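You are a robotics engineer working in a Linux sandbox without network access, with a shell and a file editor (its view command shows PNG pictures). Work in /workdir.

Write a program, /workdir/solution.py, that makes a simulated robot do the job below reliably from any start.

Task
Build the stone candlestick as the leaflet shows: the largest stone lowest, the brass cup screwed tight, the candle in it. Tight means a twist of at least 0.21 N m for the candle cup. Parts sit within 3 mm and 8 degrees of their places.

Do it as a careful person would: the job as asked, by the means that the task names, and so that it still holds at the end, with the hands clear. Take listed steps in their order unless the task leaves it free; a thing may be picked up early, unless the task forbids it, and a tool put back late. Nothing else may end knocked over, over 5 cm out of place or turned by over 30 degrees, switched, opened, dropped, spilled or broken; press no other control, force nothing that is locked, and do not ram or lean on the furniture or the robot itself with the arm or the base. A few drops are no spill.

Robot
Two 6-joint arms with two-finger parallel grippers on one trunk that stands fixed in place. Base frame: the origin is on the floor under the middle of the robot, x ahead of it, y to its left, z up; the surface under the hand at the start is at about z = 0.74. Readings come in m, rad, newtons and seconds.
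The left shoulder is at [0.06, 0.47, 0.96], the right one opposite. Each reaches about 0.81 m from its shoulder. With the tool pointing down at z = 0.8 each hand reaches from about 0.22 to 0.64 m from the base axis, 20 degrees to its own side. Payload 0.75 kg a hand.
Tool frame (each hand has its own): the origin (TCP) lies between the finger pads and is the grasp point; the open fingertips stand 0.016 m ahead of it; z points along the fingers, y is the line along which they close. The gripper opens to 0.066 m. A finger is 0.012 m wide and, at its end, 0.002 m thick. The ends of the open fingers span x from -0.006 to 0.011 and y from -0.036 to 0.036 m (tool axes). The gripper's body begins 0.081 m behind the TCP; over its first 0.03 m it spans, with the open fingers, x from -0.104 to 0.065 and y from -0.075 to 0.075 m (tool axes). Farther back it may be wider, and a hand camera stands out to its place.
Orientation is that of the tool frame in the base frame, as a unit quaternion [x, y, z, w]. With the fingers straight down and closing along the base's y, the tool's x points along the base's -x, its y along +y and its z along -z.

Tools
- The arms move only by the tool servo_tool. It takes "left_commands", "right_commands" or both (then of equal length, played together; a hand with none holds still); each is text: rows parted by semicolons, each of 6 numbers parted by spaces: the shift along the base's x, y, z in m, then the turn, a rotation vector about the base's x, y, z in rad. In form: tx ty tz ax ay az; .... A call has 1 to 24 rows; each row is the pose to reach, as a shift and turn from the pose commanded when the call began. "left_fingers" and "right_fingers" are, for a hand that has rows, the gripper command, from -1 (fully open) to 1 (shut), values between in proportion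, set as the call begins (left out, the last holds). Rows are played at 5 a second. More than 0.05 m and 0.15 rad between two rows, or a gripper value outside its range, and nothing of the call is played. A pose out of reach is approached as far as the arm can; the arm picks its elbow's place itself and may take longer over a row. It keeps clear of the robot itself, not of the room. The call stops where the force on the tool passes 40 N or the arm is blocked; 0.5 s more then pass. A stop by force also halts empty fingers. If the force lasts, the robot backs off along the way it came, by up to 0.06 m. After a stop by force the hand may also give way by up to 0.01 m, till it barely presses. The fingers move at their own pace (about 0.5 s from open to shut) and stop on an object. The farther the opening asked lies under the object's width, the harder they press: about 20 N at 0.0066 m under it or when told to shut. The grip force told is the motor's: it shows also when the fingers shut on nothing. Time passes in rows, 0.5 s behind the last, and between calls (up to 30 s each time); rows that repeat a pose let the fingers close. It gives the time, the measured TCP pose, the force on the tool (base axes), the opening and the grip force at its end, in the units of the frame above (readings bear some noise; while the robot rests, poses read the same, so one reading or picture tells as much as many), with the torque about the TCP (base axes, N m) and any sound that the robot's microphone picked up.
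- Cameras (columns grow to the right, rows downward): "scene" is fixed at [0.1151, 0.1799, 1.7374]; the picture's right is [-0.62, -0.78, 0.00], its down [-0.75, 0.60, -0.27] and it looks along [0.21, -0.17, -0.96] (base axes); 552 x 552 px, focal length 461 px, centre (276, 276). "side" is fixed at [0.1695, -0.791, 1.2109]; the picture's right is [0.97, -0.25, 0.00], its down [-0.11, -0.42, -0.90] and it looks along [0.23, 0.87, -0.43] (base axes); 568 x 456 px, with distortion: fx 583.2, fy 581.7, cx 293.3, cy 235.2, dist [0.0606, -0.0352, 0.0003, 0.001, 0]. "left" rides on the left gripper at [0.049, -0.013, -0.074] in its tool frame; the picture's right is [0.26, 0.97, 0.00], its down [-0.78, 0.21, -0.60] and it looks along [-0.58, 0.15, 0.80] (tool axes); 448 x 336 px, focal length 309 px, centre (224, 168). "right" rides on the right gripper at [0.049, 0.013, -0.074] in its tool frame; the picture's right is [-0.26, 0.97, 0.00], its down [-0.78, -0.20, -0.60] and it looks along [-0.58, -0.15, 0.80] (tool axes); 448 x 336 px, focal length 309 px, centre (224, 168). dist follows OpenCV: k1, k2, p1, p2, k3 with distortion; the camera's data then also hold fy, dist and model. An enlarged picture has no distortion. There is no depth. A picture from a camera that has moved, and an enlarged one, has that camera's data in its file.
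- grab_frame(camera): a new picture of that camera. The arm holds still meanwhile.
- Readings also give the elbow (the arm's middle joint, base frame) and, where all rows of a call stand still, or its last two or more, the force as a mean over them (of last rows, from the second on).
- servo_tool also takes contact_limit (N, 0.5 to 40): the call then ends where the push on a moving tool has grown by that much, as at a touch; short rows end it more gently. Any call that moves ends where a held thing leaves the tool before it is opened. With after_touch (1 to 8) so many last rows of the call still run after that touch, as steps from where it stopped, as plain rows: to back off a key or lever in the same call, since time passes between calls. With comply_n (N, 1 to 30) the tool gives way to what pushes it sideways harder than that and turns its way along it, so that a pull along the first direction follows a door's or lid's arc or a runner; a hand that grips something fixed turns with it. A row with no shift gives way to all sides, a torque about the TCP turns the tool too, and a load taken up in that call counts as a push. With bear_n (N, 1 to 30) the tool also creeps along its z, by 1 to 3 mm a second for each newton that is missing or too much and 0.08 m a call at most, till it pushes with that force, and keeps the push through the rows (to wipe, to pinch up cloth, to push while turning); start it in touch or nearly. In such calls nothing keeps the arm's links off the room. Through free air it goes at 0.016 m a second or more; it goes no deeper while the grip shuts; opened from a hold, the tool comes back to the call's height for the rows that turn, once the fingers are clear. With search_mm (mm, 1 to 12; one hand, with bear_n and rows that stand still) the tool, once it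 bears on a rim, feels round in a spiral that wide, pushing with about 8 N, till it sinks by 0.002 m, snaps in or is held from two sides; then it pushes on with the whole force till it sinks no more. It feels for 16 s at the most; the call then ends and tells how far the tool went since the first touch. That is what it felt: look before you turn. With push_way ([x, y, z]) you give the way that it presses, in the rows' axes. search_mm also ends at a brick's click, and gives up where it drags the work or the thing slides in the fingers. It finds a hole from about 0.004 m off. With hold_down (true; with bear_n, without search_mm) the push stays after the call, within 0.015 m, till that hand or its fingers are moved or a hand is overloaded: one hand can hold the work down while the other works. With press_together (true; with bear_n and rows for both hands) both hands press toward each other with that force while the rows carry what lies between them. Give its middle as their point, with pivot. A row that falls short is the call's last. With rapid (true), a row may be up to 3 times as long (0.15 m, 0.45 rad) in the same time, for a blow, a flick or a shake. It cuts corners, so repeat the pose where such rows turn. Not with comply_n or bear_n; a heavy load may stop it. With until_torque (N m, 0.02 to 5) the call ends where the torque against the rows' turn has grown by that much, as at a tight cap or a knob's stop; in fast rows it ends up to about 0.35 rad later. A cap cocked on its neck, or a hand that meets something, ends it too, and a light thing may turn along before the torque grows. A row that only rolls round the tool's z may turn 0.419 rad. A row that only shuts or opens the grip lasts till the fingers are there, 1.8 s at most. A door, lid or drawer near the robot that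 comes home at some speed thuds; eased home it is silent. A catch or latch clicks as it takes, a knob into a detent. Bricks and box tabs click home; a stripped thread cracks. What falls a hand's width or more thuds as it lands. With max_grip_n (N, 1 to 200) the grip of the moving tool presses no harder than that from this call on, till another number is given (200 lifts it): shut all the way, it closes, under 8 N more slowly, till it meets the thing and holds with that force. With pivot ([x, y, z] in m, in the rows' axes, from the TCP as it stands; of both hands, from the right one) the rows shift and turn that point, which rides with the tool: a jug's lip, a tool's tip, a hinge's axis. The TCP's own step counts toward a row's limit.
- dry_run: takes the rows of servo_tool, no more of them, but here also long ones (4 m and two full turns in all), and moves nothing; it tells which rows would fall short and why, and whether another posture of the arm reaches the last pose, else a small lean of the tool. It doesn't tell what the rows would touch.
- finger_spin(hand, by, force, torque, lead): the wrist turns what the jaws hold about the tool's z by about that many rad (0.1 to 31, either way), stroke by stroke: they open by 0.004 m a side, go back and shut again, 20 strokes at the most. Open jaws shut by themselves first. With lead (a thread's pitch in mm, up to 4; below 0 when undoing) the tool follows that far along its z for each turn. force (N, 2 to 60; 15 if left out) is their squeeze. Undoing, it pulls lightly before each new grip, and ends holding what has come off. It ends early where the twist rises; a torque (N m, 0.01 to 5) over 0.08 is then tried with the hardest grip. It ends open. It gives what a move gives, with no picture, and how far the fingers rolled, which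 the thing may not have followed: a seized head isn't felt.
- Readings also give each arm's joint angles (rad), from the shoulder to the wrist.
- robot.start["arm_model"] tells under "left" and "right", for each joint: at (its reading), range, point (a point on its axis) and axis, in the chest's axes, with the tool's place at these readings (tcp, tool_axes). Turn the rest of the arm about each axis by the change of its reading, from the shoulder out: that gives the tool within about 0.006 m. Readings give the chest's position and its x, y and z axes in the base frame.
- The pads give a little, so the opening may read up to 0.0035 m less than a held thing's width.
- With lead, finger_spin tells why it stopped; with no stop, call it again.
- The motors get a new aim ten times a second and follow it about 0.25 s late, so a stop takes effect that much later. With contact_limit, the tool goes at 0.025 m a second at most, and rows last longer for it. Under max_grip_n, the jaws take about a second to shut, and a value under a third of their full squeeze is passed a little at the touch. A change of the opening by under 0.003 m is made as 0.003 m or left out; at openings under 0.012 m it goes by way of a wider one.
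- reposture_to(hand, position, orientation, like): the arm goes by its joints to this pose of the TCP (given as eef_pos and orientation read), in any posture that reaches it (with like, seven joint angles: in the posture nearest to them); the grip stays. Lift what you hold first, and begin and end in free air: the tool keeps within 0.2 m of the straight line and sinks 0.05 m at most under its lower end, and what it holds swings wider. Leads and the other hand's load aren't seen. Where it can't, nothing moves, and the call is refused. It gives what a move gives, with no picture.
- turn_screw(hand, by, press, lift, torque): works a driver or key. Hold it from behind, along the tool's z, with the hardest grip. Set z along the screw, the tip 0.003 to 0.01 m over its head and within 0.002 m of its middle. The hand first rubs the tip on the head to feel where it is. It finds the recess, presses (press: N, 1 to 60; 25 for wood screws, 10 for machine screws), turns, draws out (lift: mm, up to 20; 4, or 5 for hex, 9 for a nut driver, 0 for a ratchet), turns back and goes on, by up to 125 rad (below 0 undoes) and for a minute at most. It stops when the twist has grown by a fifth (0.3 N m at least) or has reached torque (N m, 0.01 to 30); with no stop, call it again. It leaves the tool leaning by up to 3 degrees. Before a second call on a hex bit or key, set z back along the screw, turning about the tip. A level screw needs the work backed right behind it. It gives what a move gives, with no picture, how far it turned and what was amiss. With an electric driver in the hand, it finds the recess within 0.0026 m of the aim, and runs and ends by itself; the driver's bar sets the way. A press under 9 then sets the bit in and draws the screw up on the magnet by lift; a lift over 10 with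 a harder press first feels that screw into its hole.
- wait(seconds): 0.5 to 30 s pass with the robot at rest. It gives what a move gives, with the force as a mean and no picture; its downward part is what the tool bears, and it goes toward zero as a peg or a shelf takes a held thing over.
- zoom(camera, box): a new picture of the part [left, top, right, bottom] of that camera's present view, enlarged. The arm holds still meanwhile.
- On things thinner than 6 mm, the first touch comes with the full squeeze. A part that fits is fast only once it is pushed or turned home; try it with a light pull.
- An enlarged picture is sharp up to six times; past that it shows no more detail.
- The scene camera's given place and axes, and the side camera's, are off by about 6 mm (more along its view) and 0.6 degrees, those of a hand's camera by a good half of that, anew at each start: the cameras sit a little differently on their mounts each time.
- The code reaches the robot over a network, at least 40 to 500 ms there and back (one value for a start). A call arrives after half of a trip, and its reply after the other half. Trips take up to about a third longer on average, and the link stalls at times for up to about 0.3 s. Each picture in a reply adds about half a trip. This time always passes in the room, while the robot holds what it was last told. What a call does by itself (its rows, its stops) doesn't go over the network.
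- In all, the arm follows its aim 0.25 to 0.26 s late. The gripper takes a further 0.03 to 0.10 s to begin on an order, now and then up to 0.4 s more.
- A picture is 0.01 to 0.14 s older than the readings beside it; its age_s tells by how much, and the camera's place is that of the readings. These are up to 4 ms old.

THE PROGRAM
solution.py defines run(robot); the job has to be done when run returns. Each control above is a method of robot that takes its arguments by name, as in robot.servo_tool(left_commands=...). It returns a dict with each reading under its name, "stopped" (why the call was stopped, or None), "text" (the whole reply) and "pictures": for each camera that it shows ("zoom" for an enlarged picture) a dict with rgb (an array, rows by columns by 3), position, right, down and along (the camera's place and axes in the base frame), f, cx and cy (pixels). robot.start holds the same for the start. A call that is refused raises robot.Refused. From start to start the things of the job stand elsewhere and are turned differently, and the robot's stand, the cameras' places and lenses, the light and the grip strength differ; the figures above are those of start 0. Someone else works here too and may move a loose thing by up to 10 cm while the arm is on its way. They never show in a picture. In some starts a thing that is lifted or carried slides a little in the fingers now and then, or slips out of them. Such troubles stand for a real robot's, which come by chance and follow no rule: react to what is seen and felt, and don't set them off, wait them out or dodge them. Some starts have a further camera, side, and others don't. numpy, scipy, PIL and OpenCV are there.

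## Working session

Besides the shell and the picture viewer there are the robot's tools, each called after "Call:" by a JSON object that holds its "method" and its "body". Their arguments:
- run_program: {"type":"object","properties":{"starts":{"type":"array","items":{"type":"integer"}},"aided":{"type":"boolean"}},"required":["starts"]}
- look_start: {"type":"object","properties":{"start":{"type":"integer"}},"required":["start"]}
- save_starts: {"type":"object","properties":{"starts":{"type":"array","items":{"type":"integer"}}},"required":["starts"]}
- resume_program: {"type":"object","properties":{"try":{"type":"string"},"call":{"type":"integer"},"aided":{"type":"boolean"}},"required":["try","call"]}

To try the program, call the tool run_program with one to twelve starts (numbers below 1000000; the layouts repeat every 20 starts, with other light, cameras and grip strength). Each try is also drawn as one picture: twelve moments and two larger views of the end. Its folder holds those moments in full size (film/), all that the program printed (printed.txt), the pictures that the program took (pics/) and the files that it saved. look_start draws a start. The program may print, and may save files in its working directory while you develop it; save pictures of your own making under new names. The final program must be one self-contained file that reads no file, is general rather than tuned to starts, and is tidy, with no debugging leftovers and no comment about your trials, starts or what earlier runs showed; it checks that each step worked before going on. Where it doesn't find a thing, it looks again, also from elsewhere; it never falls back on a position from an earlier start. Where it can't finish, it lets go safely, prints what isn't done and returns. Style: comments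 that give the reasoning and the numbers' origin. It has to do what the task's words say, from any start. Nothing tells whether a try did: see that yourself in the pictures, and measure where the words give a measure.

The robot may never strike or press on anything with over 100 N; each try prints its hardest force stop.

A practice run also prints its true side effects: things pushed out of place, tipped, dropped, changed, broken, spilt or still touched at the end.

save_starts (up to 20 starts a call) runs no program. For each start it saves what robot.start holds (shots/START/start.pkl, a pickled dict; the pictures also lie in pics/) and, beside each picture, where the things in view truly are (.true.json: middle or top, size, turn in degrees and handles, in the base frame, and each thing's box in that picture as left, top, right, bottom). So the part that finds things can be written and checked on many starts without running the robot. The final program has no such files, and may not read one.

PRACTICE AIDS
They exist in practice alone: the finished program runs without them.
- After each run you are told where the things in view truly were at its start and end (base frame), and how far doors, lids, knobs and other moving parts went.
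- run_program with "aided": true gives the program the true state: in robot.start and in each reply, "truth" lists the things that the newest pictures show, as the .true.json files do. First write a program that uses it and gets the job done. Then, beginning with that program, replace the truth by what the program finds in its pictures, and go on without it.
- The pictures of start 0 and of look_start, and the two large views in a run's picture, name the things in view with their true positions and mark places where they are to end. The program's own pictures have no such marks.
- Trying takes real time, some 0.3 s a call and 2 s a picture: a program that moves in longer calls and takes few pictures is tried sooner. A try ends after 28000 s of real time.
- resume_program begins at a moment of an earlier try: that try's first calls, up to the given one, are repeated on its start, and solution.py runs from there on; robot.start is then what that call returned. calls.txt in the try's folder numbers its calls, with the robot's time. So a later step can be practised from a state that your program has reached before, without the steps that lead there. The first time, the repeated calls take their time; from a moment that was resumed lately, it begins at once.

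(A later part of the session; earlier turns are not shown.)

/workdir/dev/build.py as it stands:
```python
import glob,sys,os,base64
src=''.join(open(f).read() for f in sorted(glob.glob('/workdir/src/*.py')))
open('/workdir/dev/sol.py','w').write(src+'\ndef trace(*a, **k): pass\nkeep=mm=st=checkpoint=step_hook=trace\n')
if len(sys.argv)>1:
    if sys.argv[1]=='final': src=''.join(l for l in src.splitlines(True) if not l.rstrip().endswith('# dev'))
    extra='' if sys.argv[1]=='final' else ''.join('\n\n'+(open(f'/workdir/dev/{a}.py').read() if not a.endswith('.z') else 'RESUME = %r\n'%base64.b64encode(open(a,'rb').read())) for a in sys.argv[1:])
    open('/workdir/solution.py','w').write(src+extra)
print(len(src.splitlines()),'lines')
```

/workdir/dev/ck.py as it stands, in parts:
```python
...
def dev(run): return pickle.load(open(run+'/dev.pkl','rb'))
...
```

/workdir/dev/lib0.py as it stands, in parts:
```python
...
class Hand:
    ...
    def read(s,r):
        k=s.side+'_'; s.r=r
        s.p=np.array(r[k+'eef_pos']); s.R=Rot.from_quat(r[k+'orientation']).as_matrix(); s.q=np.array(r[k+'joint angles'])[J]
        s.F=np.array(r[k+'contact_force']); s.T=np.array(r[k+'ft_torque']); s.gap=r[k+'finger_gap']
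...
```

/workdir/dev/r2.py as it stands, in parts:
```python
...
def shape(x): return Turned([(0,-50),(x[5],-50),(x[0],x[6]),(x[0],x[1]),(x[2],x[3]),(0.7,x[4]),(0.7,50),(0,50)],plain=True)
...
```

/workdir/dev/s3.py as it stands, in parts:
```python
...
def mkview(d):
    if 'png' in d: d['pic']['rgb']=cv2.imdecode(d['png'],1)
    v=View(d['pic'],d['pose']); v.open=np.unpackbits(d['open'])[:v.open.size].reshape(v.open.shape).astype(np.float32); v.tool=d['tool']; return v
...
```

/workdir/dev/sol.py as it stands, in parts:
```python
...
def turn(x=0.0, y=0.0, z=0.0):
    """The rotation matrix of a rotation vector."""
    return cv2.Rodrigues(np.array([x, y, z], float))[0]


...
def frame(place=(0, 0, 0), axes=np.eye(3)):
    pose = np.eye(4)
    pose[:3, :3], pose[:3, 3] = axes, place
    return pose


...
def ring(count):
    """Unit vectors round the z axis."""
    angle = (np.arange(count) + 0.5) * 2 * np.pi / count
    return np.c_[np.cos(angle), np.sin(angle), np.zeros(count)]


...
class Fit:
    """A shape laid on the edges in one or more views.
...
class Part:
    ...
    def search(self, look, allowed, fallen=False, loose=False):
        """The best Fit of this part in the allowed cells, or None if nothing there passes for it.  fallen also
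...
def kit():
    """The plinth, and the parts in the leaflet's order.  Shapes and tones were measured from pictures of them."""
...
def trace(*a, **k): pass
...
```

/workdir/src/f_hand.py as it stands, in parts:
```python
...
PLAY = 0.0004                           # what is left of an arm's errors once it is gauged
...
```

```bash
cd /workdir; sed -n 331,620p src/g_job.py; cat dev/ck.py dev/hook.py dev/v8.py
```

```text
        The cup is spun with the tool upright, which an arm can do to 0.56 m from its shoulder; the other parts
        go on with the hand slanted, to 0.66 m.  The cup and the other fittings lie on the right.
        """
        plinth, scene, here = self.plinth, self.scene, self.plinth.pose[:2, 3]
        near, far = (norm(GRID - arm.chain.shoulder[:2]) for arm in (self.right, self.left))
        costs = (np.maximum(near - 0.535, 0) / 0.02) ** 2 + (np.maximum(far - 0.6, 0) / 0.05) ** 2
        loose = [part for part in self.parts if not part.built and part.pose is not None]
        prints, walls = [scene.footprint(part) for part in loose], grown(scene.boards | ~scene.ground, 0.006)
        corners = carry(plinth.pose, plinth.shape.corners * 1.06)
        walls &= ~grown(cells_within(corners), 0.008)
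        # A move has to be worth its trouble, the more so with stones on the rod.
        worth, choices = costs[cell_of(here)] - (4 if self.parts[0].built else 1), []
        for spot in GRID[::5, ::5][((costs < min(worth, 6)) & (norm(GRID - here) > 0.02))[::5, ::5]]:
            moved = corners + np.r_[spot - here, 0]
            strip = cells_within(np.vstack([corners, moved]))
            if spot[0] > 0.33 and not (strip & walls).any():
                strip = grown(strip, 0.008) | grown(cells_within(moved), 0.025)
                blocking = [part for part, cells in zip(loose, prints) if (cells & strip).any()]
                cost = costs[cell_of(spot)] + 3 * norm(spot - here) + 0.7 * len(blocking)
                if cost < worth and all(isinstance(part.shape, Stone) for part in blocking):
                    choices.append((cost, spot, strip, blocking))
        return next((choice[1:] for choice in sorted(choices, key=lambda choice: choice[0])
                     if np.isfinite(self.towing(choice[1], *choice[3])[0])), None)

    def slide(self, spot):
        """Draws the plinth along the table to a spot."""
        plinth, (cost, arm, (before, start, end, after)) = self.plinth, self.towing(spot)
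        trace('slide', arm.side, round(cost, 2), mm(plinth.pose[:2, 3]), mm(spot))  # dev
        if arm not in self.gauged:
            self.gauge(arm)
            return
        arm.other.park()
        arm.travel(before, gap=WIDE_OPEN)
        view = arm.look()
        fit = Fit(plinth.shape, plinth.pose, [view], plinth.doubt(0.003, 0.003), 0.005)
        trace(' rod', round(fit.match, 2), st(plinth.pose, fit.pose))  # dev
        keep('rod', view, fit=fit.pose)  # dev
        if fit.match < 0.4:
            raise Trouble("the plinth is not where it was")
        arm.steer(start, 0.002, stride=0.008)
        arm.fingers(0.0)
        trace(' gap', mm(arm.gap))  # dev
        held = 0.003 < arm.gap < 0.012
        if held:
            arm.steer(end, 0.005, 2, stride=0.005)
        arm.fingers(WIDE_OPEN)
        arm.steer(shifted(arm.pose, (after - end)[:3, 3]), 0.008)
        self.scene.move_plinth(shifted(plinth.pose, (end - start)[:3, 3] * held))
        self.look_round()

    def prepare(self):
        """Has the plinth within reach of both arms, and both gauged on it where it now stands."""
        # With more than two stones on, the rod can only be held so high up that the plinth would tip.
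        for _ in range(0 if self.parts[2].built else 10):
            move = self.good_spot()
            if move is None:
                break
            spot, strip, blocking = move
            trace('spot', mm(spot), [part.name for part in blocking])  # dev
            if blocking:
                self.put_down(self.pick(blocking[0], onward=False), strip)
            else:
                self.slide(spot)
        for arm in self.arms:
            if arm not in self.gauged or (norm(self.gauged[arm][:3, 3] - self.plinth.pose[:3, 3]) > 0.03
                                          and not self.parts[0].built):
                self.gauge(arm)

    def look_round(self):
        """Parks the arms and finds everything anew."""
        for arm in self.arms:
            arm.park()
        look = self.scene.tiles()
        if not self.scene.find_plinth(look):
            self.hunt(self.plinth)
        self.scene.survey(look, self.left.held or self.right.held)
        trace('survey', mm(self.plinth.pose[:2, 3]) if self.plinth.pose is not None else '', 'missing', [part.name for part in [self.plinth] + self.parts if part.pose is None])  # dev

    # ---- building

    def start_on(self, arm, aside):
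        """One try at getting the held part onto the rod's tip, or the candle into the cup's mouth."""
        part, entry, foot = arm.held, self.entry(arm.held), -UP * arm.held.half[2]
        cost, yaw = self.seating(arm, part, arm.grip)
        if not np.isfinite(cost):
            raise Trouble(f"the {part.name} has turned too far in the fingers")

        def tool(height):
            return self.on_axis(part, entry + height, yaw) @ inverse(arm.grip)

        def off():
            return carry(in_hand(arm), foot) + error - [*self.plinth.pose[:2, 3], entry]

        if norm(step_between(arm.pose, tool(0))[[0, 1, 5]] * [1, 1, 0.1]) > 0.02:
            arm.travel(tool(0.035), 0.008)
            in_hand(arm)
        arm.land(tool(0.016), carry(arm.grip, foot), 0.003, 2)
        error = self.sight(arm)
        # The chamfers of the rod and the hole forgive 1.3 mm; the look after landing shows if the part has slid.
        for _ in range(3):
            arm.land(shifted(tool(0.005), aside - error), carry(arm.grip, foot), 0.0006, 8)
            here = off()
            if norm((here - aside)[:2]) < 0.0009:
                break
        trace('  over', mm(here))  # dev
        # Going 7 mm too far is a push of 5 N if the hole is missed; more would wrench the part round.
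        arm.sink(here[2] + 0.007, 0.001)
        here = off()
        trace('  started', mm(here), 'hand', mm(arm.pose[2, 3]))  # dev
        if here[2] < -0.002 and norm(here[:2]) < 0.006:
            return True
        trace('  missed')  # dev
        keep('side', self.watch(arm.other), part=part.name, fit=arm.pose @ arm.grip)  # dev
        arm.rise(0.02, 0.006)
        return False

    def lower(self, arm):
        """Leads a part down to its place, or as near as the hand has room."""
        part, obstacles = arm.held, self.scene.obstacles(arm.held)

        def way():
            depths = np.arange((arm.pose @ arm.grip)[2, 3] - part.half[2] - self.seat(part), 0, -0.002)
            return next((depth for depth in depths if arm.room(
                shifted(arm.pose, -UP * depth), opening(part, arm.grip), obstacles) > 0.001), 0.0)

        arm.sink(way() + 0.002, 0.004)
        # If it binds on the way, the arm is left pressing.  It is wiggled for as long as that helps.
        left = np.inf
        for _ in range(4):
            in_hand(arm)
            before, left = left, way()
            trace('  lower', mm(left), 'of', mm((arm.pose @ arm.grip)[2, 3] - part.half[2] - self.seat(part)))  # dev
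            if left < 0.003 or left > before - 0.002:
                return
            arm.wiggle(0.002)

    def stroke(self, arm):
        """Turns the held cup on by one roll of the wrist, and tells whether that has made it tight."""
        # The axis has to be the commanded one, so that no other joint is asked to move.
        roll = np.r_[0, 0, 0, arm.relax()[:3, 2]]
        for _ in range(2):
            reply = arm.servo(np.outer(np.linspace(0, WOUND - 0.1, 18)[1:], roll), until_torque=SNUG)
            trace('   roll', np.round(arm.chain.angles(arm.reading)[5], 2), 'at', mm(arm.pose[:3, 3] - self.plinth.pose[:3, 3]), 'lean', np.degrees(lean(arm.pose @ frame(axes=DOWN))).round(1), 'T', round(-arm.reading[:3, 2] @ reply[arm.side + '_ft_torque'], 2), 'gap', mm(arm.gap))  # dev
            if reply["stopped"]:
                break
        else:
            return False
        # That stop overshoots and then draws back, which loosens the cup again.  So the rest goes in short steps,
        # as far as the pads can turn it.
        twists = []
        while len(twists) < 20 and max(twists, default=0) < FIRM:
            reply = arm.servo(np.outer((0.012, 0.025), roll))
            twists.append(-arm.reading[:3, 2] @ reply[arm.side + "_ft_torque"])
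        trace('  twists', np.round(twists, 2))  # dev
        return max(twists) > TIGHT

    def screw(self):
        """Turns the cup down until it is tight.  It is taken afresh for each stroke, within 1 mm of the wrist's
        axis: turned off centre, it would rock the plinth and make it walk."""
        cup = self.cup
        for _ in range(10):
            tools = [(arm, frame(cup.pose[:3, 3] + UP * (cup.hold + PAD[2]),
                                 turn(z=arm.bearing(cup.pose[:3, 3]) + WOUND) @ DOWN)) for arm in self.arms]
            arm, tool = min(tools, key=lambda each: each[0].strain(each[1]))
            if arm.strain(tool) >= 1:
                raise Trouble("no hand reaches the cup to turn it")
            arm.other.stand(self.posts(arm.other)[0])
            grasp(arm, cup, inverse(tool) @ cup.pose, 0.001)
            try:
                self.tight = self.stroke(arm)
            finally:
                release(arm)
            cup.pose = frame(cup.pose[:3, 3])
            if self.tight:
                break
        return arm

    def put_on(self, part):
        """Takes a part to its place, lets go, and looks whether it is there."""
        if not self.started(part):
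            self.prepare()
            arm = self.fetch(part)
            arm.other.stand(self.posts(arm.other)[0])
            if not any(self.start_on(arm, aside) for aside in np.vstack([np.zeros((2, 3)), 0.001 * ring(4)])):
                raise Trouble(f"the {part.name} does not go on")
        elif part is self.cup:
            arm = self.screw()
        else:
            hold = self.best_hold(part)
            if hold is None:
                raise Trouble(f"no hand can take the {part.name} where it has stuck")
            _, arm, grip = hold
            arm.other.stand(self.posts(arm.other)[0])
            grasp(arm, part, grip)
        try:
            if part is not self.cup:
                self.lower(arm)
        finally:
            release(arm, self.entry(part))
        if not self.on_rod(part, arm.other):
            raise Trouble(f"the {part.name} is not on the rod")

    def hunt(self, part):
        """Looks for a thing with the hands' cameras, over the whole table, beginning in its middle."""
        for y, x in itertools.product((-0.14, 0.14, -0.42, 0.42), (0.33, 0.53)):
            arm = self.left if y > 0 else self.right
            arm.other.park()
            for pose in viewpoints(arm, np.array([x, y, TABLE]), 1, (0.36, 0.44), 0.5, TABLE + 0.25, heading):
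                arm.stand(pose)
                look = Look([arm.look()])
                keep('hunt', look.views[0])  # dev
                if part is self.plinth and self.scene.find_plinth(look, loose=True):
                    return
                fit = part is not self.plinth and part.find(look, WORK_AREA)
                if fit:
                    part.place(fit.pose)
                    return
        raise Trouble(f"the {part.name} is not to be found")

    def recover(self, part):
        """After a trouble: the hands free and out of the way, and everything found anew."""
        for arm in self.arms:
            if not arm.held and arm.gap < 0.015:        # they may have shut on the rod
                arm.fingers(0.03)
        self.look_round()
        for arm in self.arms:
            if arm.held:
                self.put_down(arm)
                return
        if part.handled and self.right in self.gauged:
            self.right.stand(self.posts(self.right)[0])
            self.on_rod(part, self.right)

    def build(self):
        """Puts the parts on in turn.  Whatever goes wrong, the hands are cleared and the part is begun anew."""
        unsure = True
        unsure = self.plinth.pose is None  # dev
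        for part in self.parts:
            if part.built: continue  # dev
            trace('==', part.name)  # dev
            for _ in range(ATTEMPTS):
                try:
                    if unsure:
                        self.recover(part)
                    unsure = False
                    checkpoint(self)  # dev
                    if part.pose is None:
                        self.hunt(part)
                    if not part.built:
                        self.put_on(part)
                except MISHAPS as mishap:
                    print(f"At the {part.name}: {mishap}.")
                    trace('TROUBLE', mishap, '' if isinstance(mishap, Trouble) else traceback.format_exc())  # dev
                    unsure = True
                if part.built:
                    break
            else:
                return

    def withdraw(self):
        """Leaves nothing in the hands, and takes them away."""
        for arm in self.arms:
            with contextlib.suppress(*MISHAPS):
                if arm.held:
                    self.put_down(arm)
            with contextlib.suppress(*MISHAPS):
                arm.park()
                if arm.held:        # no good place was found, so it is set down beside the work
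                    arm.sink(carry(arm.pose @ arm.grip, arm.held.skin)[:, 2].min() - TABLE - 0.005, 0.005)
                    release(arm)


def run(robot):
    job = Job(robot)
    job.build()
    job.withdraw()
    undone = [part.name for part in job.parts if not part.built]
    print(f"Not done: {', '.join(undone)}." if undone else "The candlestick is built.")
"""offline: job from a checkpoint"""
import sys,pickle,zlib,glob; sys.path.insert(0,'/workdir/dev')
from sol import *
import sol
np.set_printoptions(precision=2,suppress=True,linewidth=200)
from s3 import mkview
def dev(run): return pickle.load(open(run+'/dev.pkl','rb'))
def job_at(run,n=10**9):
    f=max((int(g.split('ck')[-1][:-2]),g) for g in glob.glob(run+'/ck*.z') if int(g.split('ck')[-1][:-2])<=n)[1]
    d=pickle.loads(zlib.decompress(open(f,'rb').read()))
    class R: start=d['start']; Refused=Exception
    job=Job(R()); sc=job.scene; sc.boards,sc.ground,sc.clutter=d['maps']; job.plinth.shape.built=d['built']
    for p,(q,b) in zip([job.plinth]+job.parts,d['parts']): p.pose,p.built=q,b
    for a,(v,r,g,at,held,grip) in zip(job.arms,d['arms']):
        a.errors=Errors(a.chain,a.errors.told_mount,v); a.reading,a.gap,a.grip=r,g,grip; a.held=next((p for p in job.parts if p.name==held),None)
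        if at is not None: job.gauged[a]=at
    return job
def mm(v): return (np.asarray(v)*1000).round(1)
# ---- dev hooks
import pickle, time, traceback, zlib, base64
np.set_printoptions(precision=2, suppress=True, linewidth=200)
DEV = []; SPY = []
class Spy:
    def __init__(s, robot): s.r = robot; s.start = robot.start; s.Refused = robot.Refused; s.truth = {}; s.n = 0; s.t = 0; s.note(robot.start); SPY.append(s); s.log = open('trace.txt', 'w')
    def note(s, r):
        s.t = r.get('time_s', s.t)
        for t in r.get('truth') or []:
            n = t['name']
            k = {86:'grey stone',75:'white stone',66:'red stone',56:'tan stone',46:'black stone'}.get(round(max(t['size'])*1000), n) if n == 'drilled stone' else {'slate plinth':'plinth','wooden collar':'collar','candle cup':'cup'}.get(n, n)
            s.truth[k] = t
    def __getattr__(s, k):
        def f(**a):
            r = getattr(s.r, k)(**a); s.note(r); s.n += 1
            if 'time_s' in r and 'left_eef_pos' in r or 'right_eef_pos' in r: s.last = r
            if r.get('stopped'): trace('  [stopped: %s]' % r['stopped'][:150])
            return r
        return f
def trace(*a):
    s = SPY[0]; line = ' '.join(' '.join(str(x).split()) if not isinstance(x, str) else x for x in a).replace('[ ', '[')
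    s.log.write('%d %s\n' % (s.n, line)); s.log.flush()
def keep(tag, view, **k):
    ok, png = cv2.imencode('.png', view.rgb); n = k.get('part', 'plinth'); s = SPY[0]
    DEV.append(dict(tag=tag, n=s.n, png=png, pic=dict(f=view.focal, cx=view.centre[0], cy=view.centre[1]), pose=view.pose, open=np.packbits(view.open > 0), tool=getattr(view, 'tool', None), truth=s.truth.get(n), tplinth=s.truth.get('plinth'), plinth=JOB[0].plinth.pose if JOB else None, **k))
    t = s.truth.get(n)
    if t and tag in ('side', 'placed'): trace('      truth', mm(np.array(t['centre']) - [*s.truth['plinth']['centre'][:2], 0]), 'tilt', t.get('tilt'))
def mm(v): return (np.asarray(v) * 1000).round(1)
def st(a, b): d = step_between(a, b); return '%s mm %s deg' % (' '.join(str(mm(d[:3])).split()), ' '.join(str(np.degrees(d[3:]).round(1)).split()))
JOB = []
RESUME = None
def checkpoint(job):
    s = SPY[0]; sc = job.scene; st0 = {k: v for k, v in s.start.items() if k != 'pictures'}
    st0['pictures'] = {c: {k: (np.zeros_like(v) if k == 'rgb' else v) for k, v in p.items()} for c, p in s.start['pictures'].items()}
    d = dict(n=s.n, start=st0, maps=(sc.boards, sc.ground, sc.clutter), built=job.plinth.shape.built, parts=[(p.pose, p.built) for p in [job.plinth] + job.parts], more=[(p.handled, p.skin, getattr(p.shape, 'waves', None)) for p in job.parts], tight=job.tight,
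             arms=[(a.errors.values, a.reading, a.gap, job.gauged.get(a), a.held and a.held.name, a.grip) for a in job.arms])
    open('ck%d.z' % s.n, 'wb').write(zlib.compress(pickle.dumps(d)))
def restore(robot):
    d = pickle.loads(zlib.decompress(base64.b64decode(RESUME))); robot.start = d['start']; robot.n = d['n']; job = Job(robot); sc = job.scene
    sc.boards, sc.ground, sc.clutter = d['maps']; job.plinth.shape.built = d['built']
    for p, (q, b) in zip([job.plinth] + job.parts, d['parts']): p.pose, p.built = q, b
    job.tight = d.get('tight', False)
    for p, (h, sk, w) in zip(job.parts, d.get('more', [])):
        p.handled, p.skin = h, sk
        if w is not None: p.shape.waves = w
    for a, (v, r, g, at, held, grip) in zip(job.arms, d['arms']):
        a.errors = Errors(a.chain, a.errors.told_mount, v); a.reading, a.gap, a.grip = r, g, grip; a.held = next((p for p in job.parts if p.name == held), None)
        if at is not None: job.gauged[a] = at
    return job
def run(robot):
    robot = Spy(robot); t0 = time.time()
    try:
        job = restore(robot) if RESUME else Job(robot); JOB.append(job); main(job); print('done', robot.n, round(time.time() - t0))
    except Exception: e = traceback.format_exc(); trace(e); print(e.splitlines()[-1])
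    pickle.dump(DEV, open('dev.pkl', 'wb'))
def main(job): job.build(); job.withdraw(); print([p.name for p in job.parts if not p.built])
def step_hook(job, arm, twists): pass
"""montage with part and plinth overlays: v8.py RUNDIR [idx] cols k"""
from learn import *
from s3 import mkview
K={p.name:p for p in kit()[1]}; PL=kit()[0]
def over(im,shape,pose,v,k,col):
    p,n,_=shape.outline(carry(inverse(pose),v.eye))
    for u in v.pixels(carry(pose,p))*k: cv2.circle(im,(int(u[0]),int(u[1])),1,col,-1)
def show(path,sel,cols=2,k=2):
    D=pickle.load(open(path+'/dev.pkl','rb')); ims=[]
    if isinstance(sel,range): sel=[i for i,d in enumerate(D) if d['n'] in sel]
    for i in sel:
        d=D[i]; v=mkview(d); im=np.ascontiguousarray(big(v.rgb,k,0.8))
        if d.get('fit') is not None: over(im,(K[d['part']] if 'part' in d else PL).shape,d['fit'],v,k,(0,255,0))
        if d.get('plinth') is not None: over(im,PL.shape,d['plinth'],v,k,(255,0,255))
        cv2.putText(im,f"{i} {d['tag']} n{d['n']}",(4,16),0,.5,(255,255,0),1); ims.append(im)
    mont(ims,cols,'/tmp/a.png')
if __name__=='__main__': show(sys.argv[1],eval(sys.argv[2]),*map(eval,sys.argv[3:]))
```

```bash
cd /workdir; python3 dev/build.py hook >/dev/null; tail -30 runs/026_start37/trace.txt | cut -c1-220; ls runs/026_start37/ck*; echo; grep -n "tan stone" runs/026_start39/trace.txt | head -3; awk '$1>=370 && $1<=700' runs/026_start39/trace.txt | cut -c1-200 | head -120
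```

```text
81  put down red stone [434. 154. 758.5] cost 3.6 5
86   in hand 0.96 [-0. -0. 0.] mm [-0. 0. 0.] deg gap 45.4
88    land [4.5 -0.5 3.1] [0.4 -0.4 -0.3]
92 spot [350. -20.] []
92 slide right 1.51 [491.6 -74.1] [350. -20.]
121 gauge right [1.44 1.44 2.39 3.24 3.75 3.7 ] [-0.39 0.06 0.22 2.07 -1.23 2.2 ]
121 spot [350. -20.] []
121 slide right 1.47 [491.6 -74.1] [350. -20.]
125  rod 0.85 [-0.8 0. -0.4] mm [0.1 0.1 -0. ] deg
128  gap 7.1
140 survey [350.9 -22. ] missing []
165 gauge left [2.15 1.77 2.09 1.9 1.58 1.95] [-0.63 0.17 0.04 2.03 -0.5 -0.51]
190 gauge right [2.25 2.49 1.82 4.71 2.72 3.1 ] [-0.59 0.16 0.19 2.04 -1.19 2. ]
190 TROUBLE the grey stone lies where no hand can look at it 
193 survey [350.9 -22. ] missing []
193 TROUBLE the grey stone lies where no hand can look at it 
196 survey [350.9 -22. ] missing []
196 TROUBLE the grey stone lies where no hand can look at it 
199 survey [350.9 -22. ] missing []
199 TROUBLE the grey stone lies where no hand can look at it 
202 survey [350.9 -22. ] missing []
202 TROUBLE the grey stone lies where no hand can look at it 
205 survey [350.9 -22. ] missing []
205 TROUBLE the grey stone lies where no hand can look at it 
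208 survey [350.9 -22. ] missing []
208 TROUBLE the grey stone lies where no hand can look at it 
211 survey [350.9 -22. ] missing []
211 TROUBLE the grey stone lies where no hand can look at it 
214 survey [350.9 -22. ] missing []
214 TROUBLE the grey stone lies where no hand can look at it 
runs/026_start37/ck193.z
runs/026_start37/ck196.z
runs/026_start37/ck199.z
runs/026_start37/ck202.z
runs/026_start37/ck205.z
runs/026_start37/ck208.z
runs/026_start37/ck211.z
runs/026_start37/ck214.z
runs/026_start37/ck62.z
runs/026_start37/ck8.z

138:377 == tan stone
139:386   examine tan stone [0.58 0.61] [4. 0.2 -3.1] mm [6.2 -1.7 171.4] deg at [475.5 32. 746.2] lean 4.0
140:386  take tan stone left cost 1.95 slant 17.0
371   in hand 0.92 [-0. -0. 0.1] mm [-0.1 -0.1 0. ] deg gap 45.4
371   started [0.4 -0.5 -8. ] hand 901.4
373   in hand 0.78 [0.1 -0. -0.2] mm [-0.5 -0.3 0.2] deg gap 45.4
373   lower 0.0 of 0.0
377   watch 0.95 [1. -0.4 -0.1] mm [-0.1 -0.1 -0.1] deg
377   on rod red stone 0.83 0.83 [0.3 0.4 0.1] mm [-0.6 0.1 -1.4] deg
377       truth [0. -1. 824.] tilt 0
377 == tan stone
386   examine tan stone [0.58 0.61] [4. 0.2 -3.1] mm [6.2 -1.7 171.4] deg at [475.5 32. 746.2] lean 4.0
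386  take tan stone left cost 1.95 slant 17.0
389   near 0.57 [-2.2 1.1 -0.1] mm [1.1 0.1 -5.2] deg pad [10.9 -0.3 27.4]
391    land [0.5 -2.1 5.2] [1.1 0.3 0.7]
393   near 0.63 [-1.1 -0.1 2.9] mm [0.7 -1.4 4.5] deg pad [0.7 -1.1 -2.4]
393   waist in tool [5.1 -0.9 9.5]
397   in hand 0.65 [-2.2 0.8 3.2] mm [2.5 1.4 13.2] deg gap 41.4
402   in hand 0.59 [2.3 -1.7 -0.8] mm [8.1 11.4 -2.2] deg gap 41.4
404    land [2.3 0.1 27.7] [0.1 0. 1.4]
405   watch 0.92 [-0. 1.4 -0.3] mm [0.6 -0.1 -0.2] deg
406   tip 0.92 -0.1
406       truth [1. 0. 922.] tilt 18
409   watch 0.95 [0.2 0. 0.6] mm [-0.2 -0. -0. ] deg
410   tip 0.72 -0.1
410       truth [0. 0. 920.] tilt 18
411   in hand 0.65 [1.2 -0.5 -0.1] mm [2.3 5.7 -1.7] deg gap 41.4
411   sight [0.31 0.25] error [3.2 -0.1 -1.5] [-0.3 2.6 2.1] mm [-0.1 -2.5 -0.5] deg foot [1.3 1.8 12. ] lean 4.5
415    land [0.7 0.2 2.4] [-0.7 0.8 -0.8] [1.3 0.6 -0.4] [-0.6 -0.2 -0.3]
416   in hand 0.66 [0.1 -0.3 0.1] mm [2.2 0.7 -1.1] deg gap 41.4
416   over [-0.3 -0.4 4.5]
418   in hand 0.65 [0.1 0. -1.2] mm [-1.4 1.2 0. ] deg gap 41.4
418   started [0.4 -0.8 -1. ] hand 913.3
418   missed
419   watch 0.96 [0.6 0.3 0.5] mm [-0.1 -0.1 0. ] deg
419       truth [2. -3. 905.] tilt 21
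423    land [4.7 -3.8 32.7] [-0.5 1.1 -0.1]
424   watch 0.95 [0.3 0.2 0.6] mm [-0.2 -0. 0. ] deg
425   tip 0.71 -0.1
425       truth [2. 0. 921.] tilt 22
428   watch 0.93 [-0.1 1.6 -0.5] mm [0.6 -0.1 0. ] deg
429   tip 0.92 0.4
429       truth [1. 0. 919.] tilt 22
430   in hand 0.67 [-0.1 0.2 0. ] mm [-0.8 0.5 0.2] deg gap 41.4
430   sight [0.47 0.35] error [4.2 -1.8 -1.6] [-1.8 1.9 3.7] mm [-0.5 -1.5 -0.5] deg foot [4.1 0.2 12. ] lean 1.3
433    land [-0.9 -1.9 1.1] [0.6 0.7 2.1] [0.1 -0.4 0.1]
434   in hand 0.65 [0.1 -0.2 -0.3] mm [0.6 0.1 0. ] deg gap 41.4
434   over [0.5 -0.6 5.3]
436   in hand 0.66 [0.4 -0.2 2.7] mm [3.7 5.6 -0.2] deg gap 41.4
436   started [1.1 -3.1 -3.4] hand 913.0
438   in hand 0.59 [1.7 -7.2 3.6] mm [4.6 29.2 -1.2] deg gap 41.4
438   lower 2.9 of 2.9
442   watch 0.93 [-0.3 1.8 -0.3] mm [0.6 -0.1 -0. ] deg
442   on rod tan stone 0.27 0.19 [0.2 0.1 56.8] mm [0.3 -0.4 -114.8] deg
442       truth [129. -111. 749.] tilt 0
442 TROUBLE the tan stone is not on the rod 
452 survey [373.2 -51. ] missing []
456   watch 0.97 [-0.1 1.5 -0.3] mm [0.5 -0. -0.1] deg
456   on rod tan stone 0.22 0.2 [0. 0. 57.6] mm [0.3 0.2 -106. ] deg
456       truth [129. -111. 749.] tilt 0
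466   examine tan stone [0.59 0.62] [-0.6 -3.4 -0.5] mm [-3.8 -1.5 -178.9] deg at [500.8 -164.9 748.8] lean 3.0
466  take tan stone right cost 1.04 slant 0.0
470   near 0.54 [0.6 0.5 -1. ] mm [0.7 0.1 1.9] deg pad [-2.6 -0.9 29.4]
472    land [3. 3.8 25.6] [0. -0.3 0. ]
474   near 0.62 [-0.2 -0.5 0.7] mm [-0.6 0.5 -5.2] deg pad [-0.3 0. -1.2]
474   waist in tool [2.1 -0.1 8.2]
478   in hand 0.52 [-0.3 1.4 -0.4] mm [-6.3 -1.6 6.3] deg gap 41.8
483   in hand 0.59 [-1. 1. 0.4] mm [-7.3 -3. 4.5] deg gap 41.8
485    land [-3.2 3.7 24.7] [-1.3 -0.1 0.5]
486   watch 0.92 [-0.6 -1.4 -1.5] mm [-0.5 -0.1 0.1] deg
487   tip 0.87 0.0
487       truth [0. 0. 919.] tilt 16
490   watch 0.97 [1.3 -0.2 0.1] mm [-0.1 -0.1 0.1] deg
491   tip 0.75 -0.1
491       truth [0. 0. 917.] tilt 16
492   in hand 0.55 [-0.1 0. -0.1] mm [-1. -0.3 -1. ] deg gap 41.8
492   sight [0.46 0.68] error [-3.8 3.1 0.8] [-0.6 4.6 -2. ] mm [0.1 0.7 -0.5] deg foot [-5. 3. 15.4] lean 1.4
496    land [1.1 -0.7 1.3] [-2.1 1.6 0.4] [-0.3 0.3 -2.3] [0.2 -0.2 -1.1]
497   in hand 0.56 [0.2 0.1 -0.1] mm [0.2 0.2 1.2] deg gap 41.8
497   over [0.5 -0.2 4.3]
499   in hand 0.57 [0.7 -4.8 -7.1] mm [-22.2 17.7 8.5] deg gap 41.8
499   started [0.7 -0.9 9.6] hand 909.5
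499   missed
500   watch 0.98 [1.3 -0.3 -0.5] mm [-0.1 -0.1 0. ] deg
500       truth [7. -3. 904.] tilt 14
504    land FAILED [-0.4 6.2 18.6] [-0.7 0.4 -2.1]
505   watch 0.97 [0.9 -0.2 -0. ] mm [-0. -0.2 0. ] deg
506   tip 0.64 0.1
506       truth [1. 1. 910.] tilt 36
509   watch 0.92 [-0.5 -0.6 -0.9] mm [-0.2 -0.1 -0.1] deg
510   tip 0.86 -0.0
510       truth [0. 0. 907.] tilt 36
511   in hand 0.55 [1.7 0.3 -1.5] mm [-2.4 1.6 5.8] deg gap 41.8
511   sight [0.32 0.29] error [-3.7 1.6 -0.4] [0.9 3.3 -2.2] mm [0. 0.2 -0.3] deg foot [-6.1 0.2 12.1] lean 3.6
519    land [0.8 3.4 7.1] [-0.1 -0.2 7.1] [-1. 0.5 -7.1] [1. -1.4 -1.3] [1.1 -1.4 -1.3] [-0.4 -1.2 -1.8] [0.9 -1.3 -1.3] [-0.3 -0.1 -1. ]
520   in hand 0.61 [-0.1 3.5 0.1] mm [15. -0.3 -6.5] deg gap 38.5
520   over [0.5 -0. 2.1]
522   in hand 0.58 [0.2 0.2 -0.7] mm [-0.8 -0.4 0.2] deg gap 38.5
522   started [-1.7 1. -0.7] hand 900.9
522   missed
523   watch 0.96 [-0.3 -0.2 -0.9] mm [-0.1 -0.2 0.1] deg
523       truth [-2. 4. 900.] tilt 22
527    land [2.9 2.2 22.6] [-0.3 -0.2 0.5]
528   watch 0.93 [-0.5 -0.7 -1.2] mm [-0.3 -0.2 0. ] deg
529   tip 0.91 0.1
529       truth [2. 1. 918.] tilt 8
532   watch 0.96 [0.7 -0. -0.4] mm [-0.1 -0.2 0.1] deg
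533   tip 0.74 -0.1
533       truth [2. 1. 916.] tilt 7
534   in hand 0.54 [-1. 0.6 0.3] mm [-3. -6.1 -3.5] deg gap 38.5
534   sight [0.49 0.46] error [-3.8 0.1 -0.1] [2. 2.8 -1.5] mm [-0.1 1. -0.8] deg foot [-3.3 1.4 14.7] lean 3.8
536    land [-2.3 0.2 1.1] [0.2 -0.1 -1.4]
537   in hand 0.55 [1.8 -2.7 -4.6] mm [-13.4 10.6 8.5] deg gap 38.5
541   [stopped: stopped in row 12 (right hand): the force on the tool passed its limit at 48 N (the readings are from after the stop); the commanded pose is now the m]
541 TROUBLE the right hand met something on its way 
552 survey [373.2 -50.9] missing ['tan stone']
552  put down tan stone [524. -344. 749.5] cost 4.9 6
558   in hand 0.56 [2.8 1.2 -1.7] mm [-1.7 4.1 14.5] deg gap 38.5
560    land [3.7 2.6 2.2] [0.9 1.8 0. ]
571   examine tan stone [0.53 0.74] [3.8 -1.7 -3.1] mm [179.7 0.2 1.9] deg at [527.1 -345. 746.4] lean 179.0
571  take tan stone right cost 1.3 slant 0.0
577   near 0.74 [-0. 1.9 0.9] mm [-0.3 0.9 -1.3] deg pad [-2.7 2.4 24.1]
579    land [1.1 1.7 3. ] [-0.4 0.2 0.1]
```

```bash
cd /workdir; python3 dev/v8.py runs/026_start39 "range(378,412)" 3 1.3
```

```text
(no output)
```

View /tmp/a.png

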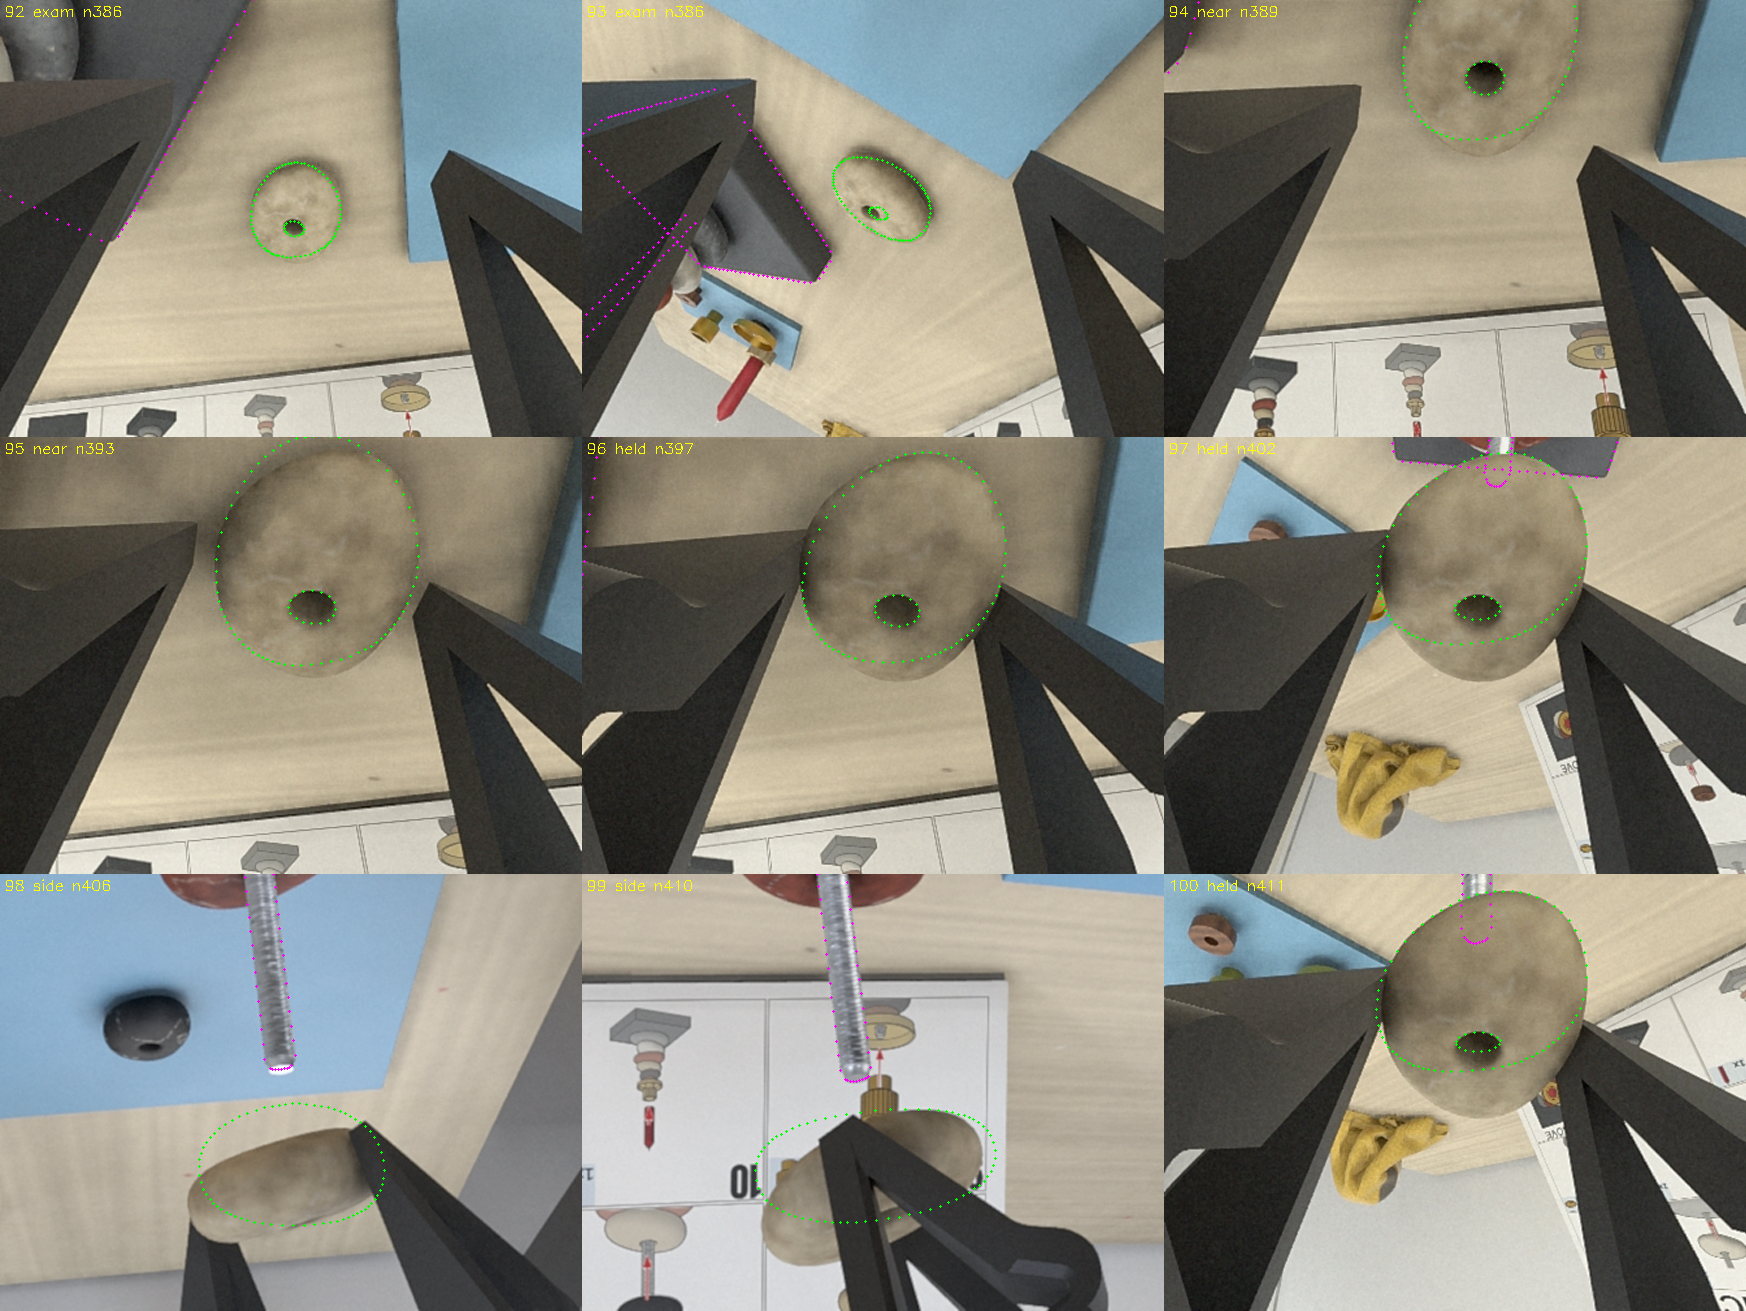

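```bash
cd /workdir; cat > dev/k1.py <<'E'
from ck import *
run=sys.argv[1]; D=dev(run)
K={p.name:p for p in kit()[1]}
for g in sorted(glob.glob(run+'/ck*.z'),key=lambda g:int(g.split('ck')[-1][:-2])):
    d=pickle.loads(zlib.decompress(open(g,'rb').read()))
    print(d['n'],[ (int(h), None if w is None else int(np.sign(w[-2].imag)*np.sign(p.shape.waves[-2].imag))) for (h,sk,w),p in zip(d['more'],K.values())][:5])
for i in eval(sys.argv[2]):
    d=D[i]; v=mkview(d); p=K[d['part']]
    out=[]
    for a in (0,np.pi):
        for b in (0,np.pi):
            fits=[Fit(p.shape,d['fit']@frame(axes=turn(z=a)@turn(x=b)@turn(*t)),[v],[0.003]*3+[0.1]*3,0.005,PLAY/4) for t in np.vstack([np.zeros(3),.25*ring(4)])]
            f=max(fits,key=lambda f:f.match); out.append(round(f.match,2))
    print(i,d['tag'],d['n'],out)
E
python3 dev/k1.py runs/026_start39 "range(92,101)"
```

```text
8 [(0, 1), (0, 1), (0, 1), (0, 1), (0, 1)]
189 [(1, 1), (0, 1), (1, 1), (0, 1), (0, 1)]
244 [(1, 1), (0, 1), (1, 1), (0, 1), (0, 1)]
277 [(1, 1), (1, 1), (1, 1), (0, 1), (0, 1)]
331 [(1, 1), (1, 1), (1, 1), (0, 1), (0, 1)]
377 [(1, 1), (1, 1), (1, 1), (0, 1), (0, 1)]
456 [(1, 1), (1, 1), (1, 1), (1, -1), (0, 1)]
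564 [(1, 1), (1, 1), (1, 1), (1, -1), (0, 1)]
610 [(1, 1), (1, 1), (1, 1), (1, 1), (0, 1)]
660 [(1, 1), (1, 1), (1, 1), (1, 1), (1, 1)]
712 [(1, 1), (1, 1), (1, 1), (1, 1), (1, 1)]
758 [(1, 1), (1, 1), (1, 1), (1, 1), (1, 1)]
808 [(1, 1), (1, 1), (1, 1), (1, 1), (1, 1)]
935 [(1, 1), (1, 1), (1, 1), (1, 1), (1, 1)]
92 exam 386 [np.float64(0.67), np.float64(0.71), np.float64(0.67), np.float64(0.7)]
93 exam 386 [np.float64(0.69), np.float64(0.69), np.float64(0.67), np.float64(0.71)]
94 near 389 [np.float64(0.64), np.float64(0.75), np.float64(0.8), np.float64(0.66)]
95 near 393 [np.float64(0.58), np.float64(0.66), np.float64(0.84), np.float64(0.52)]
96 held 397 [np.float64(0.64), np.float64(0.76), np.float64(0.87), np.float64(0.63)]
97 held 402 [np.float64(0.61), np.float64(0.77), np.float64(0.95), np.float64(0.61)]
98 side 406 [np.float64(0.95), np.float64(0.97), np.float64(0.95), np.float64(0.92)]
99 side 410 [np.float64(0.68), np.float64(0.69), np.float64(0.9), np.float64(0.62)]
100 held 411 [np.float64(0.64), np.float64(0.62), np.float64(0.93), np.float64(0.61)]
```

```bash
cd /workdir; cat > dev/k2.py <<'E'
import sys,glob,re,collections,numpy as np
H=collections.defaultdict(list); S=collections.defaultdict(list); X=collections.defaultdict(list); N=collections.defaultdict(list)
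for f in sorted(glob.glob('runs/%s_*/trace.txt'%sys.argv[1])):
    part=None
    for l in open(f):
        m=re.search(r'== (.*)',l)
        if m: part=m[1]
        m=re.search(r' take (.*) (left|right)',l)
        if m: part=m[1]
        m=re.search(r'in hand ([\d.]+)',l)
        if m: H[part].append(float(m[1]))
        m=re.search(r'near ([\d.]+)',l)
        if m: N[part].append(float(m[1]))
        m=re.search(r'sight \[([\d. ]+)\]',l)
        if m: S[part].append(np.mean([float(x) for x in m[1].split()]))
        m=re.search(r'examine (.*) \[([\d. ]+)\] \[',l)
        if m: X[m[1]].append(min([float(x) for x in m[2].split()]))
for name,T in (('examine',X),('near',N),('in hand',H),('sight',S)):
    print(name)
    for p,v in T.items(): print('  %-12s n=%3d'%(p,len(v)),np.percentile(v,[0,5,10,25,50,90]).round(2), np.sort(v)[:8].round(2))
E
python3 dev/k2.py 026
```

```text
examine
  grey stone   n= 17 [0.16 0.58 0.7  0.86 0.91 0.93] [0.16 0.69 0.71 0.84 0.86 0.88 0.89 0.9 ]
  white stone  n= 12 [0.91 0.91 0.91 0.91 0.92 0.94] [0.91 0.91 0.91 0.91 0.92 0.92 0.92 0.93]
  red stone    n= 22 [0.42 0.59 0.9  0.94 0.95 0.97] [0.42 0.57 0.9  0.93 0.93 0.94 0.94 0.95]
  tan stone    n= 15 [0.16 0.42 0.55 0.58 0.65 0.87] [0.16 0.53 0.57 0.58 0.59 0.6  0.62 0.65]
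  black stone  n= 13 [0.18 0.65 0.96 0.97 0.98 0.99] [0.18 0.96 0.97 0.97 0.97 0.98 0.98 0.98]
  collar       n= 11 [0.86 0.86 0.87 0.88 0.89 0.91] [0.86 0.87 0.87 0.88 0.89 0.89 0.89 0.9 ]
  drip dish    n= 11 [0.68 0.69 0.7  0.71 0.72 0.75] [0.68 0.7  0.71 0.71 0.72 0.72 0.72 0.73]
  cup          n= 11 [0.87 0.88 0.88 0.88 0.92 0.94] [0.87 0.88 0.88 0.89 0.91 0.92 0.92 0.92]
  candle       n= 11 [0.84 0.84 0.85 0.86 0.88 0.89] [0.84 0.85 0.85 0.86 0.86 0.88 0.88 0.88]
near
  grey stone   n= 32 [0.87 0.88 0.89 0.9  0.92 0.95] [0.87 0.87 0.89 0.89 0.89 0.89 0.89 0.9 ]
  white stone  n= 26 [0.81 0.84 0.84 0.87 0.9  0.92] [0.81 0.84 0.84 0.84 0.85 0.86 0.87 0.88]
  red stone    n= 37 [0.15 0.89 0.91 0.93 0.94 0.96] [0.15 0.89 0.89 0.9  0.91 0.92 0.92 0.92]
  tan stone    n= 27 [0.49 0.52 0.56 0.66 0.84 0.94] [0.49 0.51 0.54 0.57 0.58 0.62 0.63 0.7 ]
  black stone  n= 23 [0.   0.92 0.92 0.93 0.94 0.95] [0.   0.92 0.92 0.92 0.93 0.93 0.93 0.93]
  collar       n= 22 [0.84 0.86 0.87 0.89 0.9  0.92] [0.84 0.86 0.87 0.88 0.88 0.89 0.89 0.89]
  drip dish    n= 22 [0.79 0.81 0.81 0.82 0.86 0.9 ] [0.79 0.81 0.81 0.81 0.82 0.82 0.83 0.84]
  cup          n=236 [0.34 0.77 0.79 0.81 0.83 0.87] [0.34 0.36 0.39 0.42 0.44 0.49 0.52 0.65]
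  candle       n= 22 [0.78 0.78 0.78 0.83 0.87 0.94] [0.78 0.78 0.78 0.79 0.82 0.83 0.83 0.84]
in hand
  grey stone   n= 82 [0.65 0.74 0.81 0.87 0.9  0.94] [0.65 0.71 0.72 0.72 0.74 0.75 0.75 0.79]
  white stone  n= 76 [0.63 0.73 0.76 0.82 0.88 0.92] [0.63 0.66 0.71 0.73 0.73 0.73 0.75 0.75]
  red stone    n= 87 [0.72 0.77 0.79 0.92 0.93 0.95] [0.72 0.75 0.76 0.76 0.77 0.77 0.77 0.77]
  tan stone    n= 98 [0.52 0.56 0.59 0.69 0.92 0.97] [0.52 0.54 0.55 0.55 0.55 0.56 0.56 0.56]
  black stone  n= 72 [0.67 0.74 0.76 0.92 0.95 0.96] [0.67 0.71 0.73 0.74 0.74 0.75 0.76 0.76]
  collar       n= 85 [0.71 0.73 0.74 0.84 0.89 0.96] [0.71 0.72 0.72 0.73 0.73 0.74 0.74 0.74]
  drip dish    n= 75 [0.66 0.7  0.71 0.73 0.78 0.85] [0.66 0.69 0.7  0.7  0.7  0.71 0.71 0.71]
  cup          n= 67 [0.83 0.84 0.85 0.86 0.88 0.9 ] [0.83 0.83 0.84 0.84 0.84 0.84 0.85 0.85]
  candle       n= 79 [0.79 0.82 0.85 0.86 0.9  0.95] [0.79 0.8  0.81 0.82 0.82 0.82 0.83 0.83]
sight
  grey stone   n= 11 [0.94 0.95 0.95 0.95 0.96 0.97] [0.94 0.95 0.95 0.95 0.95 0.96 0.96 0.96]
  white stone  n= 11 [0.86 0.89 0.91 0.92 0.92 0.94] [0.86 0.91 0.92 0.92 0.92 0.92 0.93 0.93]
  red stone    n= 11 [0.94 0.96 0.96 0.97 0.98 0.98] [0.94 0.96 0.97 0.98 0.98 0.98 0.98 0.98]
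  tan stone    n= 16 [0.28 0.3  0.36 0.55 0.94 0.97] [0.28 0.3  0.41 0.48 0.57 0.6  0.94 0.94]
  black stone  n= 11 [0.96 0.96 0.96 0.97 0.98 0.99] [0.96 0.96 0.97 0.98 0.98 0.98 0.98 0.99]
  collar       n= 11 [0.66 0.66 0.67 0.84 0.92 0.94] [0.66 0.67 0.8  0.88 0.89 0.92 0.92 0.92]
  drip dish    n= 11 [0.64 0.64 0.64 0.66 0.68 0.7 ] [0.64 0.64 0.66 0.66 0.68 0.68 0.68 0.68]
  cup          n= 12 [0.6  0.6  0.61 0.65 0.75 0.79] [0.6  0.61 0.62 0.66 0.74 0.74 0.76 0.76]
  candle       n= 11 [0.57 0.58 0.6  0.63 0.65 0.8 ] [0.57 0.6  0.62 0.64 0.64 0.65 0.66 0.68]
```

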